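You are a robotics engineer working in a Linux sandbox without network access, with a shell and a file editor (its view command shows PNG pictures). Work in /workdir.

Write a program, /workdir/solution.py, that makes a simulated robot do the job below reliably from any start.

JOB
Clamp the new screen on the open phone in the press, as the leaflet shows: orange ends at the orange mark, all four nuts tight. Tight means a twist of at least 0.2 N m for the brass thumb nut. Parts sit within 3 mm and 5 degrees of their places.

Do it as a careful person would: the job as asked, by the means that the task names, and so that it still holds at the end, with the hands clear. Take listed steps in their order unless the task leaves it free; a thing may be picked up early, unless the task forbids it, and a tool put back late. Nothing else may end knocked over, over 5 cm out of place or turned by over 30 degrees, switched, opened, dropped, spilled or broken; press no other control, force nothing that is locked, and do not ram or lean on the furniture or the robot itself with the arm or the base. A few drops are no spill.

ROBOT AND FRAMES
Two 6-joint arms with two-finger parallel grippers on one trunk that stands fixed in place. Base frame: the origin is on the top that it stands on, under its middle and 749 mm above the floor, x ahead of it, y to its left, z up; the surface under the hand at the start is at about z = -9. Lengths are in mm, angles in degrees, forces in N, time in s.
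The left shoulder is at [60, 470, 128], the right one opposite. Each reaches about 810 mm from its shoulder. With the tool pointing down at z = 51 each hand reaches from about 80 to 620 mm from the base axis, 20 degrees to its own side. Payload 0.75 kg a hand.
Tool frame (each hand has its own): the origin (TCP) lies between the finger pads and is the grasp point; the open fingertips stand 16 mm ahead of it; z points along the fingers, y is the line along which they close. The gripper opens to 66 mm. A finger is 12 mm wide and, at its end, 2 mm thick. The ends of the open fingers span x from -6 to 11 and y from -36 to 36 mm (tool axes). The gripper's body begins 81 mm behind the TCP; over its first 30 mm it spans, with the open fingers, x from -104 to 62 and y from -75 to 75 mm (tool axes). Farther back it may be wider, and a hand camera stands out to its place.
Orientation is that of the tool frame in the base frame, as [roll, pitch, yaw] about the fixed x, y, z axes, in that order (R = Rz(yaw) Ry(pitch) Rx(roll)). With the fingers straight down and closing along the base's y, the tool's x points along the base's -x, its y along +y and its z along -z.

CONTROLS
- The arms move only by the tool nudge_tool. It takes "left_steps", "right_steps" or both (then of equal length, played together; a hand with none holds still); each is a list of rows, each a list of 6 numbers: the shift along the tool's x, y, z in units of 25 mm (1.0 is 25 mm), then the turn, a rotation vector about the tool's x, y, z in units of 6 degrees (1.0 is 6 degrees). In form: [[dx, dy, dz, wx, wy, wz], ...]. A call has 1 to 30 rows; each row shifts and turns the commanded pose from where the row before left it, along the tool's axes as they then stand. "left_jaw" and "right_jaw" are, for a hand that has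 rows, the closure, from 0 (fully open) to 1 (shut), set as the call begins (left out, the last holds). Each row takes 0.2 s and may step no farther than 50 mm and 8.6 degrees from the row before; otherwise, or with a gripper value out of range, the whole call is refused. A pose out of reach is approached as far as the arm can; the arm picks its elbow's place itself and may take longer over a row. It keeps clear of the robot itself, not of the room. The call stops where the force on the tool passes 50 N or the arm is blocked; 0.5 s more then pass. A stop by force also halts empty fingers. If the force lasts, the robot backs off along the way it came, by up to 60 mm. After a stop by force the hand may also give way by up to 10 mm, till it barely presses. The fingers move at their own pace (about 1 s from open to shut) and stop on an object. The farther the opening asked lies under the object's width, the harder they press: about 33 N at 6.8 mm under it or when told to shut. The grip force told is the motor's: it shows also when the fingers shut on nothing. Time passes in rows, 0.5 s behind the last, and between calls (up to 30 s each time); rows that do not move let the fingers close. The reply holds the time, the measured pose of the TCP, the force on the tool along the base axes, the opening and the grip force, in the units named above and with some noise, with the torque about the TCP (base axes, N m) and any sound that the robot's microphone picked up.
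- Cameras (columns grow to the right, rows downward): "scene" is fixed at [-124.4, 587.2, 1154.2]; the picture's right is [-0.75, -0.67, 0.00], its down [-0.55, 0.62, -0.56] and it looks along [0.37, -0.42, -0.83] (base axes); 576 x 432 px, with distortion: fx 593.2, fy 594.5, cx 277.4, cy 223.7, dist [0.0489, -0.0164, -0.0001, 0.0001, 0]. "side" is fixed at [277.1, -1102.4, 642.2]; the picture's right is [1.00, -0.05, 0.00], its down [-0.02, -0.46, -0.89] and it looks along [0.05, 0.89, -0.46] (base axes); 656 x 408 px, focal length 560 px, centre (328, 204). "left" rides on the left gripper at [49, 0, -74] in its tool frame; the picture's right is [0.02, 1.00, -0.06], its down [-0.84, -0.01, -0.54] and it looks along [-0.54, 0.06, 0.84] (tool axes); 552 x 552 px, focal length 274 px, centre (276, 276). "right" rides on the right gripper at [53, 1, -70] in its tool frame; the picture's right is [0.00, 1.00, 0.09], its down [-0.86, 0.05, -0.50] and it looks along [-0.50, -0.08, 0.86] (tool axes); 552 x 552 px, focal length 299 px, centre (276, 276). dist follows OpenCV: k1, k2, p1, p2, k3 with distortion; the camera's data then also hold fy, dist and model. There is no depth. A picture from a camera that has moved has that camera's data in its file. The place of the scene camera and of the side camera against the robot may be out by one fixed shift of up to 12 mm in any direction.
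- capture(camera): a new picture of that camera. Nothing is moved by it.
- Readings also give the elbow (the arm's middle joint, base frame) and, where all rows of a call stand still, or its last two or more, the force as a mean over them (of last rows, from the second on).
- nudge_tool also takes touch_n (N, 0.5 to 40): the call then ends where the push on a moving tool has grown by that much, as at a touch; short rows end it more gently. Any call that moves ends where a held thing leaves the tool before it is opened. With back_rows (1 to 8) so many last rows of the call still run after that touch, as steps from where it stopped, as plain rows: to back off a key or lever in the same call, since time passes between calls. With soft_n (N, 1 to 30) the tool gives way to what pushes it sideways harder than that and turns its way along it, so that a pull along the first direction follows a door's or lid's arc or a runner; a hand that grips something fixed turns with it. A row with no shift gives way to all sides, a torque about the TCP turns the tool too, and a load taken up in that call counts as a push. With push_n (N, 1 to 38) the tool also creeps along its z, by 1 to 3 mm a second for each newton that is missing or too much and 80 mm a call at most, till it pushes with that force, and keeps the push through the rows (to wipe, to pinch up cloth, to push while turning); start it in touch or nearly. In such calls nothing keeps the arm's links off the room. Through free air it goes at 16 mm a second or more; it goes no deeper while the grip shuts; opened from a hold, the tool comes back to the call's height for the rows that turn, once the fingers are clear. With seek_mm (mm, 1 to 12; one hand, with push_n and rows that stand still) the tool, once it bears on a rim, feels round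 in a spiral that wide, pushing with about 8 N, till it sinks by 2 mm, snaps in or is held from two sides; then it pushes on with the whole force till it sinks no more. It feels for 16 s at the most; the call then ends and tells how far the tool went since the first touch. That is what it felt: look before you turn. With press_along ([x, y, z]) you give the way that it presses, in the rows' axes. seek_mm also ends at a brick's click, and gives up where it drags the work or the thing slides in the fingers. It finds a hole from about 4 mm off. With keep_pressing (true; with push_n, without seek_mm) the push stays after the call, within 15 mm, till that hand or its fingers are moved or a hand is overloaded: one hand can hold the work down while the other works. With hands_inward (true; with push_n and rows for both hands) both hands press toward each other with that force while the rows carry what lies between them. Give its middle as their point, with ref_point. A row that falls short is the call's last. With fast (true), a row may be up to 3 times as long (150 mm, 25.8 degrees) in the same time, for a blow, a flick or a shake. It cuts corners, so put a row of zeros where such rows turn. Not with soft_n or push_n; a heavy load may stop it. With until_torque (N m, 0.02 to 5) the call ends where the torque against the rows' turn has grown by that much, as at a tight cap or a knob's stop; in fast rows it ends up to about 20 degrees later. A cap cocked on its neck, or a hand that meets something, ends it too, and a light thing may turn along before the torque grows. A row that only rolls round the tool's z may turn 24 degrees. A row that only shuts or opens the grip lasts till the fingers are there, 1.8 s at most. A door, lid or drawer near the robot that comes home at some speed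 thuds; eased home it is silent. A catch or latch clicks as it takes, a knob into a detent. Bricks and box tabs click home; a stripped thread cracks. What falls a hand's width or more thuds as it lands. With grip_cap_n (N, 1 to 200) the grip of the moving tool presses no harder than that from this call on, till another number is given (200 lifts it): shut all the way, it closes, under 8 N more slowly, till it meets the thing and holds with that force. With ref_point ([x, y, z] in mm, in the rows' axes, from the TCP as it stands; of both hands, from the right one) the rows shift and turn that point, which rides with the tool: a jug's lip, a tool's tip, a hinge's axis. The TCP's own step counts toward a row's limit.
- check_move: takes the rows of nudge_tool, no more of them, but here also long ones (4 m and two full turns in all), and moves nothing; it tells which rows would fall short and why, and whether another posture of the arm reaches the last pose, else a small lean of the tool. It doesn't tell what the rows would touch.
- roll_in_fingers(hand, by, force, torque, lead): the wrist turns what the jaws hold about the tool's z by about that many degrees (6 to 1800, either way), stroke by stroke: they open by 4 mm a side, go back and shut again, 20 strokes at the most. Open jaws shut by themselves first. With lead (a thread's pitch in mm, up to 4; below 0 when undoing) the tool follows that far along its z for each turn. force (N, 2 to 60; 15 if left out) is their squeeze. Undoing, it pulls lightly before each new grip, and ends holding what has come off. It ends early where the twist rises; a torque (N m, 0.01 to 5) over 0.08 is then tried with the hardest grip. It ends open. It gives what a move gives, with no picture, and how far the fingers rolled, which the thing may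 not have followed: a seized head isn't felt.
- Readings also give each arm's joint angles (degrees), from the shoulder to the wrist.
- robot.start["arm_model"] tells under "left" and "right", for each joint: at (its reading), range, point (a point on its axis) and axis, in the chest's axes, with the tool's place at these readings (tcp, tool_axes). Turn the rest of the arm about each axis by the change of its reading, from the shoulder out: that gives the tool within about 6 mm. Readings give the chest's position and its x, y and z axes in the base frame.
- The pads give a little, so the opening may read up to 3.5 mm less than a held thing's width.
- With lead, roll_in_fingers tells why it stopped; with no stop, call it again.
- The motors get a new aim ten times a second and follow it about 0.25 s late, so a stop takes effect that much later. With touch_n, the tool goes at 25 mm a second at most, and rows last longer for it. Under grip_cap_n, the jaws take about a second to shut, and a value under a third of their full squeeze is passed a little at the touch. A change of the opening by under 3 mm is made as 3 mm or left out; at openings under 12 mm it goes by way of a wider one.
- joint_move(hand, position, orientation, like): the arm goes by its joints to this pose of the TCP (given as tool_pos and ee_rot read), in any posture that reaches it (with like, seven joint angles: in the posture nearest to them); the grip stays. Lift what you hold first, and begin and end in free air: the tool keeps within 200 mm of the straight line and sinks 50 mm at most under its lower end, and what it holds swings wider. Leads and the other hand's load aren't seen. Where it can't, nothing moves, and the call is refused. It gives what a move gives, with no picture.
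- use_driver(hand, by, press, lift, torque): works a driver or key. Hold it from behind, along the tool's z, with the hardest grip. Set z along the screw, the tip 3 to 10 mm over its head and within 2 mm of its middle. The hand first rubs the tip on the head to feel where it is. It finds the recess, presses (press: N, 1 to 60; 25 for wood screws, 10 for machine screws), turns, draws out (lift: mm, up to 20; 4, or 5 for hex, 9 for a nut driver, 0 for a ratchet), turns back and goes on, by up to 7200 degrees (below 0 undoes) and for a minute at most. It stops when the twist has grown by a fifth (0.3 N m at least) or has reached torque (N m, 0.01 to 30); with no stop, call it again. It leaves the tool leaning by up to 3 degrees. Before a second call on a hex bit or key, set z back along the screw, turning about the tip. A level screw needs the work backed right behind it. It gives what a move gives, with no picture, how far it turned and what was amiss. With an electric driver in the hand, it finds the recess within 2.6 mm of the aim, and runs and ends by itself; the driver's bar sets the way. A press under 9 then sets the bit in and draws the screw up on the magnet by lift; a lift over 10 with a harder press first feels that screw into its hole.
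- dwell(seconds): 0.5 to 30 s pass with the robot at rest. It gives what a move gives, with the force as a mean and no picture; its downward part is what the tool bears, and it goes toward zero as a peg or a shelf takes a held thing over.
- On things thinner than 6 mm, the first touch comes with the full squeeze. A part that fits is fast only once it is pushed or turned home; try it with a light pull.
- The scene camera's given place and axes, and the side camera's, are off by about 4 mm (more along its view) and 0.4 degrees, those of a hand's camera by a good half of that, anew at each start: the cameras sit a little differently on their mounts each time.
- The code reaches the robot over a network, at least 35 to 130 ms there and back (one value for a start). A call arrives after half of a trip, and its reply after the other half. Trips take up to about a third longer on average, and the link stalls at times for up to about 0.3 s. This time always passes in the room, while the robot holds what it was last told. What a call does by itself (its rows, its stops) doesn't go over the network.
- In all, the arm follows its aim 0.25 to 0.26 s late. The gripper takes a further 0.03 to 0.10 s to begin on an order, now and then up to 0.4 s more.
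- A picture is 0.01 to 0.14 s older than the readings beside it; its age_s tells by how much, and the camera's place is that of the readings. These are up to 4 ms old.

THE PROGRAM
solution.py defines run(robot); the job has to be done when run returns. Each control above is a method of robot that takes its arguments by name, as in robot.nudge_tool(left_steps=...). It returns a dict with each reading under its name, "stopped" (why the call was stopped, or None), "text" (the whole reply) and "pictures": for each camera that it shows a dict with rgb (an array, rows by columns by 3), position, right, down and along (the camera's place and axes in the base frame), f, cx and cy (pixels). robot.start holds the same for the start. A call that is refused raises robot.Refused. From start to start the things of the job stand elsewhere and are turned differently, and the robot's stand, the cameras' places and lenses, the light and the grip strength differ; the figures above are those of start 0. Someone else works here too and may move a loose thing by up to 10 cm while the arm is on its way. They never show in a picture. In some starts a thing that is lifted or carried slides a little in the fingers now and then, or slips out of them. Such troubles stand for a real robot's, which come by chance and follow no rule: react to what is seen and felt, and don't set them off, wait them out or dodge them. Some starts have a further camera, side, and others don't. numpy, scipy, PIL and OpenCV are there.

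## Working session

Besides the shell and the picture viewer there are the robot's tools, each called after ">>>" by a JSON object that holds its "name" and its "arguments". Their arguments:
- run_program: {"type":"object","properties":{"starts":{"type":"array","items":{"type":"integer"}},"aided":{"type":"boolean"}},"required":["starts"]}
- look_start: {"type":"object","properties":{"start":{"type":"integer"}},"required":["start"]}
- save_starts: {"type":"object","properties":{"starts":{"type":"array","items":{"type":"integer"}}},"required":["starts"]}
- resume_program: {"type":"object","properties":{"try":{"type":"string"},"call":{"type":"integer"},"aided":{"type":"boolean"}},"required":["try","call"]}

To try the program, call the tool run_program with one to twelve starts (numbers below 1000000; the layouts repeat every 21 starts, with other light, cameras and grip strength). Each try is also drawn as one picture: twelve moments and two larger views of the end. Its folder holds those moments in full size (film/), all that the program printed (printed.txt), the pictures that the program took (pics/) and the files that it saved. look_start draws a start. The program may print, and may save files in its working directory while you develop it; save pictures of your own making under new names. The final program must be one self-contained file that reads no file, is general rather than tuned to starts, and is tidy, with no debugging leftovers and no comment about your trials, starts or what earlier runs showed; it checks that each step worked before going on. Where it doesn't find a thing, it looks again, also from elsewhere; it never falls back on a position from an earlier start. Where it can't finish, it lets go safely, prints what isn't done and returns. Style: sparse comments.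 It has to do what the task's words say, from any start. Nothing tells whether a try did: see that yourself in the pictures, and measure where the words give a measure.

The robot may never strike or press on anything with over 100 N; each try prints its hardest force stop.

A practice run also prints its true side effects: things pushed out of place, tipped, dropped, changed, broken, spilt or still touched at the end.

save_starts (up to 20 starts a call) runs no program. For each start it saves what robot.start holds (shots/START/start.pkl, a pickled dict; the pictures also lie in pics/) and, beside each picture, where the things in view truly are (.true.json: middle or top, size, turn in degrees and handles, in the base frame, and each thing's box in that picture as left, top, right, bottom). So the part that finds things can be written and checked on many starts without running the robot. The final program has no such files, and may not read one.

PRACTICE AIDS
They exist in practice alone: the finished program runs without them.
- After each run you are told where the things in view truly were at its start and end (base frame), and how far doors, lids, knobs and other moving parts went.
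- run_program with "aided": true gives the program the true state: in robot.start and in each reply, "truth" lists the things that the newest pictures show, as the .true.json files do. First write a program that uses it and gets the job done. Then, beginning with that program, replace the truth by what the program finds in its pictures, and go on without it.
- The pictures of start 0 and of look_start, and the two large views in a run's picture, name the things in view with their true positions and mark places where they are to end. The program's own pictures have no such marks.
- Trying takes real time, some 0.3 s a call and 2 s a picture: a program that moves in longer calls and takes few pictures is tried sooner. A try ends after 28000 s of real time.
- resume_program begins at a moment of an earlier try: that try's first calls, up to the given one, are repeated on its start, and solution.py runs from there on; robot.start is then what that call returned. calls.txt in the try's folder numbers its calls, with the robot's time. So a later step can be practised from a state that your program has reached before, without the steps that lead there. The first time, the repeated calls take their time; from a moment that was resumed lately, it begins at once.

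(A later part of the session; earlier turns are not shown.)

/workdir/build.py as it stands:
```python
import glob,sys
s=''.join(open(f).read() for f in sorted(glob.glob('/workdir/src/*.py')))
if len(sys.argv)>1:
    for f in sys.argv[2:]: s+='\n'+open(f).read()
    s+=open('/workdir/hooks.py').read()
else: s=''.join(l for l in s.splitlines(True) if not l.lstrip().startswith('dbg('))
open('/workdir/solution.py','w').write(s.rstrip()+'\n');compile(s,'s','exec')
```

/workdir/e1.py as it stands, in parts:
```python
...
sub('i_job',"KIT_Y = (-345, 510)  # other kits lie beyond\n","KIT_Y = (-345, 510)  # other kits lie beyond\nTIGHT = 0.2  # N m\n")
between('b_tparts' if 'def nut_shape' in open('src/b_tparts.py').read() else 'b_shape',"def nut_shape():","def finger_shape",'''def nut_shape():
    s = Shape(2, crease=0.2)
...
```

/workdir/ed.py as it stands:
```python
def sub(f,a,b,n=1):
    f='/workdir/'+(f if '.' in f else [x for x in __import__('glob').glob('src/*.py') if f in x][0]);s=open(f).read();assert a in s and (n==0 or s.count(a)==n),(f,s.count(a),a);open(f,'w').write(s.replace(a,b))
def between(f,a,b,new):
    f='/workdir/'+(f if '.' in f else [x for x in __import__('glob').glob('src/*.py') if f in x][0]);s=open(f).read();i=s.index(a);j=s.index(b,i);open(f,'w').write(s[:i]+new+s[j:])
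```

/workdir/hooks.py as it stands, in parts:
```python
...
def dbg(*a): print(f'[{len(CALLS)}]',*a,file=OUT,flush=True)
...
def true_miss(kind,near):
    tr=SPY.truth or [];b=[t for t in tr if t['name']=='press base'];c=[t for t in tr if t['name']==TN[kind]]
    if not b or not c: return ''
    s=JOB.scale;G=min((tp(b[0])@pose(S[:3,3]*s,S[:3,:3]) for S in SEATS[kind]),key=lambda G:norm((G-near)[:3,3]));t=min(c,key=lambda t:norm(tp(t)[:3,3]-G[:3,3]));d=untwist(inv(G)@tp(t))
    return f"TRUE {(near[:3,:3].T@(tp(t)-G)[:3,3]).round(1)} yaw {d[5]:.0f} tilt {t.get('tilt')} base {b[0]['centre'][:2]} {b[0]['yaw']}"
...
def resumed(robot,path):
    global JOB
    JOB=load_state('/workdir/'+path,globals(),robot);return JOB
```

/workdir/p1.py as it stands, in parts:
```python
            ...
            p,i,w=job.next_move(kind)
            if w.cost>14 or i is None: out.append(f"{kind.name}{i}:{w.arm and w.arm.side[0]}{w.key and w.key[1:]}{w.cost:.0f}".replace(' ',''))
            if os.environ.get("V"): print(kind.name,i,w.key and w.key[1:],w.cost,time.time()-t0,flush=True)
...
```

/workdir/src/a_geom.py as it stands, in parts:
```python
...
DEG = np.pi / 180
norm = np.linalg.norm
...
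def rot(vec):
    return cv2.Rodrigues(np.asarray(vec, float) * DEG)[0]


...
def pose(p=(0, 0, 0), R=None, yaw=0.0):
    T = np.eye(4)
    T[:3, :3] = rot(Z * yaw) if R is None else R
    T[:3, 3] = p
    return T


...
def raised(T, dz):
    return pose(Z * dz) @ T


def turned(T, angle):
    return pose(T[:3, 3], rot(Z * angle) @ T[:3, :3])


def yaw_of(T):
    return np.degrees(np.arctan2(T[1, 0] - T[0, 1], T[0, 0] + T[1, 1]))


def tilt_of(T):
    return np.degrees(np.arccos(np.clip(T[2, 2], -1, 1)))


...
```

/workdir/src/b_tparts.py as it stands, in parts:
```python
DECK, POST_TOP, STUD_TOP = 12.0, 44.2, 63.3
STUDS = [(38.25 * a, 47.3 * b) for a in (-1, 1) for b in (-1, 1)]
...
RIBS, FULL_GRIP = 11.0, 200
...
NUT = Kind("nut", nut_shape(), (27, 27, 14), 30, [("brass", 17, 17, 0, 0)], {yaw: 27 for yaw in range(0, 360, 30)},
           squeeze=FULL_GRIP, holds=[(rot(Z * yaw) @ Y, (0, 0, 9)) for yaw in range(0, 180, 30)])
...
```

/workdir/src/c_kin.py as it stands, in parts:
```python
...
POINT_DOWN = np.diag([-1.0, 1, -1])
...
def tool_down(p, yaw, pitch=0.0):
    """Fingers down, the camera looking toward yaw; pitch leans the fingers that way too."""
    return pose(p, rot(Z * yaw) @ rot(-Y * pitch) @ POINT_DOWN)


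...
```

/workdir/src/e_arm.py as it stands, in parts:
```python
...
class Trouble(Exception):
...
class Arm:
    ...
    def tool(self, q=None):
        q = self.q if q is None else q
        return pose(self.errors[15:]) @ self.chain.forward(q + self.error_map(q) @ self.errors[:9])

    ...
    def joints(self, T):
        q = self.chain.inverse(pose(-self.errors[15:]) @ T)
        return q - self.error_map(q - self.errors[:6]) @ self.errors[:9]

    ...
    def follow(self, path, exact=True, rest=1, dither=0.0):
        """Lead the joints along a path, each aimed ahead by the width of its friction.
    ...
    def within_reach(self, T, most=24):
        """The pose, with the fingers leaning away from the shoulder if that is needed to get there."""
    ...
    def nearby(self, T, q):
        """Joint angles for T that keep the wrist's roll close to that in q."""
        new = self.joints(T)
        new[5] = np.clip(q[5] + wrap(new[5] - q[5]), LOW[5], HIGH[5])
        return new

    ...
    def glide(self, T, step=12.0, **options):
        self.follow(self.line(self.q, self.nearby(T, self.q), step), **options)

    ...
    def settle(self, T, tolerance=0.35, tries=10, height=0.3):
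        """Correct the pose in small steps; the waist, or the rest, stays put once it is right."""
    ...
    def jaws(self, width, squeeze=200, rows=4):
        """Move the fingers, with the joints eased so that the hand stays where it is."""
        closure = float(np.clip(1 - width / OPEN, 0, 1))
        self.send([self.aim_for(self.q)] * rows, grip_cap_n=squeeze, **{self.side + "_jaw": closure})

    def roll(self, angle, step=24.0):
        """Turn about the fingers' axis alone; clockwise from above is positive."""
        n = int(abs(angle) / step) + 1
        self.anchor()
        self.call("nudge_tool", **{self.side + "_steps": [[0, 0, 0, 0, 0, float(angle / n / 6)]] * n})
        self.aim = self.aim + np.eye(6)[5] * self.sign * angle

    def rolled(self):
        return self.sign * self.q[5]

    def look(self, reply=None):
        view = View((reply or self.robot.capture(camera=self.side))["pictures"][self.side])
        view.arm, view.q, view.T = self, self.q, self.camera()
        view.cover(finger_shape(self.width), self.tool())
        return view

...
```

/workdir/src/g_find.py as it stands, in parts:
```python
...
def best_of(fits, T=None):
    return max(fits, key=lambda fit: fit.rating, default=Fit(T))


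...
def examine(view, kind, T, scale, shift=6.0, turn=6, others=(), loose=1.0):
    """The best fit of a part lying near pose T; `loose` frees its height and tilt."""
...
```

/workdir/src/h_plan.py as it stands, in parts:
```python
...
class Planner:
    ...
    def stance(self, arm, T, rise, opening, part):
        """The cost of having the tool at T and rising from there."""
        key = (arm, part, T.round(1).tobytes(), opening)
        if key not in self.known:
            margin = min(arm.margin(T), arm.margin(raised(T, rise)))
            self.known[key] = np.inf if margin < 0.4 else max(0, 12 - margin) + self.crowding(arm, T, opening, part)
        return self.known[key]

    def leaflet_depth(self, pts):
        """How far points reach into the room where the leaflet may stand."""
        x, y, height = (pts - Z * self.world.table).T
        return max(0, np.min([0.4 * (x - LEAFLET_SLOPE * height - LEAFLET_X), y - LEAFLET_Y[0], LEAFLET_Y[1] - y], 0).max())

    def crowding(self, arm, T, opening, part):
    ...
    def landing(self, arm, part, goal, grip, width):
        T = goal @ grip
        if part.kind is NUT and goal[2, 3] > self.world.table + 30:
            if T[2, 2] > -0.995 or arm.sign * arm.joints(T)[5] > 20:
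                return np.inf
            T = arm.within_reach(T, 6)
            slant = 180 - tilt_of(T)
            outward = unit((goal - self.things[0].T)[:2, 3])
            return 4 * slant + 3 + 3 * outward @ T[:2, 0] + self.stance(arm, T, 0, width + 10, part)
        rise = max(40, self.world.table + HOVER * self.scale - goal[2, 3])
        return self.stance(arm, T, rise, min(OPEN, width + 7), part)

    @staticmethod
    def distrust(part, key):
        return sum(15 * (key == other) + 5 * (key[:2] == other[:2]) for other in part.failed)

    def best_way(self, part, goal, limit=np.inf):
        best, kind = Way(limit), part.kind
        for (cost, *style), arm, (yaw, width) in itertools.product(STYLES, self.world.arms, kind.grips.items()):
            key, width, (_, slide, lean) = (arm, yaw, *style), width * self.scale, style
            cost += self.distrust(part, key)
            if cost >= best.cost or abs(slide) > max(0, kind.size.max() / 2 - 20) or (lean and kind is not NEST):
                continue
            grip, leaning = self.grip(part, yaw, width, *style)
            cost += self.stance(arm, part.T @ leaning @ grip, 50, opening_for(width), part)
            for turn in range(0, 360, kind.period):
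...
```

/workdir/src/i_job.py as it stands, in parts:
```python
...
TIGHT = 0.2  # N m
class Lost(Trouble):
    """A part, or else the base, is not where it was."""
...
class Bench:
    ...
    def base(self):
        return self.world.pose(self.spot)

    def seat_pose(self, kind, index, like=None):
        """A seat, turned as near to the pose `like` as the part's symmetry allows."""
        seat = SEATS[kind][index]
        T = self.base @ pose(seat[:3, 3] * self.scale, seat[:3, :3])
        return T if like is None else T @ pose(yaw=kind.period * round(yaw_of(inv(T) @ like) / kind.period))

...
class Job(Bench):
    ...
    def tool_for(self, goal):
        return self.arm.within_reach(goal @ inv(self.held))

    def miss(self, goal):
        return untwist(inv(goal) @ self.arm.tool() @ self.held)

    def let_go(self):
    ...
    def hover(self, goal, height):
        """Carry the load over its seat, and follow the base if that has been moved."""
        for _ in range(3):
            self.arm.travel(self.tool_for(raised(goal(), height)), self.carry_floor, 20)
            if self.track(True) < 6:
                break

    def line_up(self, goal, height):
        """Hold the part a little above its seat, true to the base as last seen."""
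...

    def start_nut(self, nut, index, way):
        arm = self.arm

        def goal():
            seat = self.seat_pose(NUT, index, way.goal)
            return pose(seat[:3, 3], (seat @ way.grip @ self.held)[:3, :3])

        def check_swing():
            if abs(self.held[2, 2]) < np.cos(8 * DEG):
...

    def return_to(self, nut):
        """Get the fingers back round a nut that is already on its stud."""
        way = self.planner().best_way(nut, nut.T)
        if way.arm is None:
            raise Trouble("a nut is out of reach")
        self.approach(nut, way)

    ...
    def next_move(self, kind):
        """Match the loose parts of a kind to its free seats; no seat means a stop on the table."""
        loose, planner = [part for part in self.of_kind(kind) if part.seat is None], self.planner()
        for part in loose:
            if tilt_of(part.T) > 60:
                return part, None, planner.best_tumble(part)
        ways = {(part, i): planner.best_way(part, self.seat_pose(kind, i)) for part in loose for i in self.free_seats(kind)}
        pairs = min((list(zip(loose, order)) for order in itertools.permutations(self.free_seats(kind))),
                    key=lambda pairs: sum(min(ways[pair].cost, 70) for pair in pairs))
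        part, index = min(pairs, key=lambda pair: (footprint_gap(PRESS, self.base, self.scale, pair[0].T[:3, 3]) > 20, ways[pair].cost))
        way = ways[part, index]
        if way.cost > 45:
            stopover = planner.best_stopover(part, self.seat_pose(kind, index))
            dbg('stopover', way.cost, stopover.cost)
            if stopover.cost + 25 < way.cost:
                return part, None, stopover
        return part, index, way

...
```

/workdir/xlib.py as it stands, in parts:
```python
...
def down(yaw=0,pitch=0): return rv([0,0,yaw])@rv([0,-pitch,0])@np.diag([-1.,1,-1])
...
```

```bash
cd /workdir && cat > e4.py <<'EOF'
from ed import *
between('i_job',"    def start_nut(self","    def return_to(self",'''    def feel_for_stud(self, goal):
        """Rub the nut to and fro on the stud's tip; once it stops following the hand, tells where it is caught."""
        arm, places = self.arm, []
        for k in range(9):
            arm.glide(self.tool_for(pose(rot(Z * 135 * k) @ X * 3) @ goal), 1.5, exact=False)
            places.append((arm.tool() @ self.held)[:3, 3])
            dbg('feel', (places[-1] - goal[:3, 3]).round(1), arm.reply[arm.side + '_wrist_force'][2], true_miss(NUT, goal))
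            if k > 1 and all(norm((a - b)[:2]) < 2.2 for a, b in itertools.combinations(places[-3:], 2)):
                return pose(np.mean(places[-3:], 0), goal[:3, :3])
        return None

    def start_nut(self, nut, index, way):
        arm = self.arm

        def goal():
            seat = self.seat_pose(NUT, index, way.goal)
            return pose(seat[:3, 3], (seat @ way.grip @ self.held)[:3, :3])

        self.hover(goal, 24)
        for attempt in range(3):
            self.line_up(goal, 9)
            if abs(self.held[2, 2]) < np.cos(8 * DEG) or abs(self.held[0, 3] - 2) > 7:
                raise Trouble("the nut has shifted in the fingers")
            arm.glide(self.tool_for(raised(goal(), -1)), 1.5, exact=False)
            caught = self.feel_for_stud(raised(goal(), -1.5 - 0.7 * attempt))
            dbg('nut down', self.miss(goal()), true_miss(NUT, goal()), caught is not None)
            if caught is not None:
                break
        else:
            raise Trouble("the nut does not go onto its stud")
        nut.T, nut.seat, nut.wound, self.load = pose(caught[:3, 3]), index, 0.0, None
        turns = np.arange(0, 160 - arm.rolled(), 7.5)
        arm.follow([arm.joints(self.tool_for(raised(turned(caught, -turn), -2))) for turn in turns], exact=False)

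    def nut_grip(self, nut, heading, offset):
        return self.arm.within_reach(tool_down(nut.T[:3, 3] + 18.5 * Z, heading) @ pose(-offset * X))

    def regrip(self, nut, firm):
        """Let go, wind the wrist back, look where the nut is and take it again; tells the hand's heading."""
        arm, width = self.arm, NUT.size[0] * self.scale
        arm.jaws(2 * width, rows=3)
        arm.roll(-160 - arm.rolled())
        heading, view = yaw_of(arm.tool() @ pose(R=POINT_DOWN)), arm.look()
        fit = best_of(examine(view, NUT, nut.T, self.scale, shift, 0, (), 1.5) for shift in (5, 15))
        dbg('regrip', nut.wound, round(float(fit.rating), 2), (fit.T - nut.T)[:3, 3], round(tilt_of(fit.T), 1), round(fit.T[2, 3] - self.seat_pose(NUT, nut.seat)[2, 3], 1), true_miss(NUT, nut.T))
        if fit.rating < 0.3 or tilt_of(fit.T) > 8:
            raise Lost(nut)
        nut.T = pose([*fit.T[:2, 3], max(fit.T[2, 3], self.world.table + BAR_TOP * self.scale)])
        arm.settle(self.nut_grip(nut, heading, 2 * firm), 0.6, 4, height=0.6)
        arm.jaws(0, FULL_GRIP if firm else 20, 5)
        if abs(arm.width - width + 1.5) > 3.5:
            raise Lost(nut)
        return heading

    def firm_stroke(self, nut, free, careful):
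        """Turn about the stud in steps; tells the twists met beyond the `free` ones of running down."""
        arm, heading, hard = self.arm, self.regrip(nut, True), []
        width = arm.width
        while arm.rolled() < (160 if hard else 105) and len(hard) < 9 and max(hard, default=0) < TIGHT + 0.16:
            angle = 5 if hard or (careful and arm.rolled() < -110) else 20
            steps = np.linspace(heading, heading - angle, angle // 7 + 2)[1:]
            arm.follow([arm.nearby(self.nut_grip(nut, step, 2), arm.q) for step in steps], exact=False, rest=3)
            heading, torque = steps[-1], arm.reply[arm.side + "_torque"][2]
            slipping = arm.width < width - 1.9 or norm((arm.tool() - self.nut_grip(nut, heading, 2))[:2, 3]) > 5
            if hard or slipping or torque > np.median(free) + 0.14:
                hard.append(torque - np.median(free))
            else:
                free += [torque] * (angle > 5)
                nut.wound += angle
            if slipping:
                break
        dbg('stroke', nut.wound, np.array(free[-6:]), np.array(hard), arm.width, round(arm.rolled()), round(np.median(free), 2))
        return hard

    def tighten(self, nut):
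        """Run the nut down and turn it until, in two grips, it has resisted by more than the twist asked for."""
        arm, free, peaks = self.arm, [0.07] * 3, []
        while nut.wound < 900:
            self.regrip(nut, False)
            if nut.wound < 600:
                arm.glide(raised(arm.tool(), -1.5), exact=False)
            arm.roll(320)
            nut.wound += 320
        while nut.wound < 3600 and len(peaks) < 8 and not nut.tight:
            peaks += sorted(self.firm_stroke(nut, free, bool(peaks)))[-1:]
            nut.tight = sum(peak > TIGHT + 0.04 for peak in peaks) > 1
        self.let_go()
        if not nut.tight:
            raise Trouble("a nut does not get tight")

''')
sub('b_tparts',"DECK, POST_TOP, STUD_TOP = 12.0, 44.2, 63.3","DECK, POST_TOP, BAR_TOP, STUD_TOP = 12.0, 44.2, 53.7, 63.3")
sub('h_plan',"""            self.known[key] = np.inf if margin < 0.4 else max(0, 12 - margin) + self.crowding(arm, T, opening, part)
""","""            self.known[key] = np.inf if margin < 0.4 else (
                max(0, 12 - margin) + self.stretch(arm, T) + self.crowding(arm, T, opening, part))
""")
sub('h_plan',"    def leaflet_depth(self","""    @staticmethod
    def stretch(arm, T):
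        \"\"\"A nearly straight arm holds its height poorly.\"\"\"
        return 0.05 * max(0, 50 - arm.joints(T)[2]) ** 2

    def leaflet_depth(self""")
sub('h_plan',"return 4 * slant + 3 + 3 * outward @ T[:2, 0] + self.stance(arm, T, 0, width + 10, part)","return 4 * slant + 3 + 3 * outward @ T[:2, 0] + self.stretch(arm, T) + self.stance(arm, T, 0, width + 10, part)")
sub('i_job',"        if way.cost > 45:","        detour = 70 if kind.lift else 25\n        if way.cost > detour + 5:")
sub('i_job',"if stopover.cost + 25 < way.cost","if stopover.cost + detour < way.cost")
sub('p1.py',"{w.cost:.0f}\".replace","{w.cost:.0f}q{w.arm and round(w.arm.joints(p.T@w.grip)[2])}/{w.arm and round(w.arm.joints(w.goal@w.grip)[2])}\".replace")
EOF
python3 e4.py; cat > x5.py <<'EOF'
def run(robot):
    job=resumed(robot,'runs/021_start11/state547.pkl');nut,index,way=[job.frame[k] for k in('part','index','way')];arm=job.arm;arm.aim=None;off=np.zeros(3)
    def goal():
        seat = job.seat_pose(NUT, index, way.goal)
        return pose(seat[:3, 3]+(seat@way.grip)[:3,:3]@off, (seat @ way.grip @ job.held)[:3, :3])
    job.hover(goal,22)
    for o in [(0,0,-1.5),(1,1,-1.5),(0,3,-1.5),(0,-4,-1.5),(-3,0,-1.5),(0,5.5,-1.5),(0,-5.5,-4),(0,5.5,-5),(0,0,-4),(0,0,0.5),(3,0,-1.5)]:
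        off[:2]=o[:2];dbg('X ------',o)
        job.line_up(goal,9)
        arm.glide(job.tool_for(raised(goal(), o[2]+.5)), 1.5, exact=False)
        c=job.feel_for_stud(raised(goal(),o[2]));dbg('X',c is not None,job.held[:3,3])
    job.start_nut(nut,index,way);job.tighten(nut)
EOF
python3 build.py dev x5.py; export OMP_NUM_THREADS=1; (timeout 900 python3 p1.py $(seq 0 20) > /tmp/pa.txt 2>&1 &)
```

```text
(no output)
```

>>> {"name": "resume_program", "arguments": {"try": "021_start11", "call": 547, "aided": true}}

```text
start 11: the program ran to its end; ended at 825 s after 21 calls; force stops 1, the hardest at 50 N; side effects: press nut2 is still touched; picture: runs/024_start11/film.png
truly, at the start (base frame, mm): press base middle [304.0, -51.0, 31.0], turned -175.0 degrees; blue end nest middle [378.0, 145.0, 13.0], turned -80.0 degrees; blue end nest middle [75.0, 323.0, 13.0], turned -72.0 degrees; red bed block middle [333.0, 333.0, 1.0], turned 149.0 degrees; open phone body middle [431.0, -233.0, 12.0], turned 84.0 degrees; new screen middle [349.0, -235.0, 9.0], turned -97.0 degrees; green rubber pad middle [449.0, 20.0, 1.0], turned -89.0 degrees; pressure plate middle [266.0, -233.0, 11.0], turned -95.0 degrees; black cross bar middle [202.0, 73.0, 2.0], turned -70.0 degrees; black cross bar middle [434.0, 295.0, 2.0], turned 156.0 degrees; brass thumb nut middle [184.0, 289.0, 5.0], turned 83.0 degrees; brass thumb nut middle [241.0, 356.0, 5.0], turned -55.0 degrees; brass thumb nut middle [281.0, 210.0, 5.0], turned -18.0 degrees; brass thumb nut middle [300.0, 280.0, 5.0], turned 46.0 degrees; ribbed rest middle [353.0, -232.0, 2.0], turned -85.0 degrees; leaflet middle [608.0, -3.0, 137.0], turned -92.0 degrees
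truly, at the end (base frame, mm): press base middle [305.0, -50.0, 31.0], turned -176.0 degrees; blue end nest middle [368.0, -45.0, 27.0], turned 4.0 degrees; blue end nest middle [242.0, -54.0, 27.0], turned -176.0 degrees; open phone body middle [305.0, -49.0, 24.0], turned -176.0 degrees; new screen middle [305.0, -50.0, 29.0], turned -176.0 degrees; green rubber pad middle [305.0, -50.0, 35.0], turned 4.0 degrees; pressure plate middle [304.0, -50.0, 42.0], turned 4.0 degrees; black cross bar middle [345.0, -47.0, 51.0], turned 4.0 degrees; black cross bar middle [265.0, -52.0, 51.0], turned 4.0 degrees; brass thumb nut middle [184.0, 289.0, 5.0], turned 83.0 degrees; brass thumb nut middle [241.0, 356.0, 5.0], turned -55.0 degrees; brass thumb nut middle [341.0, 3.0, 71.0], turned -41.0 degrees; brass thumb nut middle [300.0, 280.0, 5.0], turned 46.0 degrees; brown link board middle [290.0, -462.0, 8.0], turned -88.0 degrees; white phone battery middle [359.0, -425.0, 10.0], turned -88.0 degrees; green main board middle [361.0, -504.0, 9.0], turned -88.0 degrees
CRASH
```

```bash
cd /workdir; cat > fl.sh <<'EOF'
grep -E " X |feel|Error|Trouble|stroke|regrip" runs/$1/out.txt | sed -E 's/^[^ ]* //; s/  */ /g; s/\[ /[/g; s/^feel (\[[^]]*\]).*tilt ([0-9]+).*/\1t\2/; s/ base.*//' | awk '{printf "%s%s", ($0~/^\[|^X [TF]/?" ":"\n"), $0}'; echo
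EOF
sh fl.sh 024_start11; cat /tmp/pa.txt
```

```text
X ------ (0, 0, -1.5) [-0.1 -1.5 1.4]t0 [-0.1 -1.3 1.1]t0 [-0. -1.4 1.3]t0 X True [2.84 -0.14 17.14]
X ------ (1, 1, -1.5)
 raise Trouble(f"the {self.side} arm stopped ({problem})")
the left arm stopped (stopped in row 9 (left hand): the force on the tool passed its limit at 50 N (the readings are from after the stop); the commanded pose is now the measured one)
0 14 bed0:l(180,8,0,0)23q76/57 pad0:r(0,-8,0,0)22q46/61 nutNone:l(0,0,0,0)1q122/54 nutNone:l(0,0,0,0)2q96/54
1 8 nest1:l(90,-15,0,0)15q147/61 nutNone:l(0,-15,0,0)16q149/104 nutNone:l(120,-22,0,0)25q148/130
2 12 bar1:l(90,8,0,0)17q146/46 nutNone:l(30,0,0,0)3q115/103
3 4 nest0:l(90,8,0,-18)28q11/49 pad0:l(180,-15,0,0)33q42/86 bar1:l(90,15,0,0)25q146/65 nut3:l(0,0,0,0)21q97/37
4 3 pad0:r(0,-22,0,0)37q45/92
5 2 pad0:l(180,-15,0,0)30q47/84
6 22 nestNone:l(270,0,0,0)8q142/109 bar1:r(90,0,0,0)16q88/90 nutNone:l(0,0,0,0)0q105/61 nutNone:l(0,0,0,0)0q133/61
7 5 nest0:l(90,0,0,0)14q72/79 pad0:r(0,-8,0,0)22q48/66 nutNone:l(90,-15,0,0)17q149/118
8 4 phone0:r(0,-15,0,0)15q127/55 screen0:r(0,-15,0,0)17q95/54 plate0:r(0,15,0,0)16q77/51 bar0:l(90,0,0,0)21q83/103 bar1:l(90,-22,0,0)34q147/74 nutNone:l(30,-8,0,0)8q151/112
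9 9 pad0:l(180,-8,0,0)16q50/76 bar1:l(90,-8,0,0)19q149/54 nutNone:l(30,0,0,0)3q128/82
```

```bash
cd /workdir && ls && wc -l src/*
```

```text
ba.py
build.py
c1.py
c2.pkl
c2.py
c3.py
c4.py
c5.pkl
c5.py
c6.py
c7.py
c8.py
cl.py
cl2.py
d1.pkl
d1.py
d2.py
d3.py
d4.pkl
d4.py
dev.py
e1.py
e2.py
e3.py
e4.py
ed.py
fl.sh
h1.py
hooks.py
kin.py
lay.py
layouts.pkl
lg.sh
lint.py
m1.pkl
m1.py
m2.pkl
m2.py
m3.pkl
m3.py
m4.py
m5.py
m6.py
m7.py
mont.py
mv.py
n1.pkl
n1.py
n2.py
n3.py
p1.py
pics
pv.py
r1.py
rp.py
rp1.log
runs
s1.py
shots
show_truth.py
sm.py
solution.py
src
src_v1
start0
state.py
t1.py
t2.pkl
t2.py
t3.py
t4.py
t5.pkl
t5.py
t6.py
t7.py
t8.py
t9.py
v
x1.py
x2.py
x3.py
x4.py
x5.py
xlib.py
   79 src/a_geom.py
  103 src/b_shape.py
  149 src/b_tparts.py
   47 src/c_kin.py
  143 src/d_view.py
  235 src/e_arm.py
   64 src/f_world.py
  209 src/g_find.py
  177 src/h_plan.py
  670 src/i_job.py
 1876 total
```

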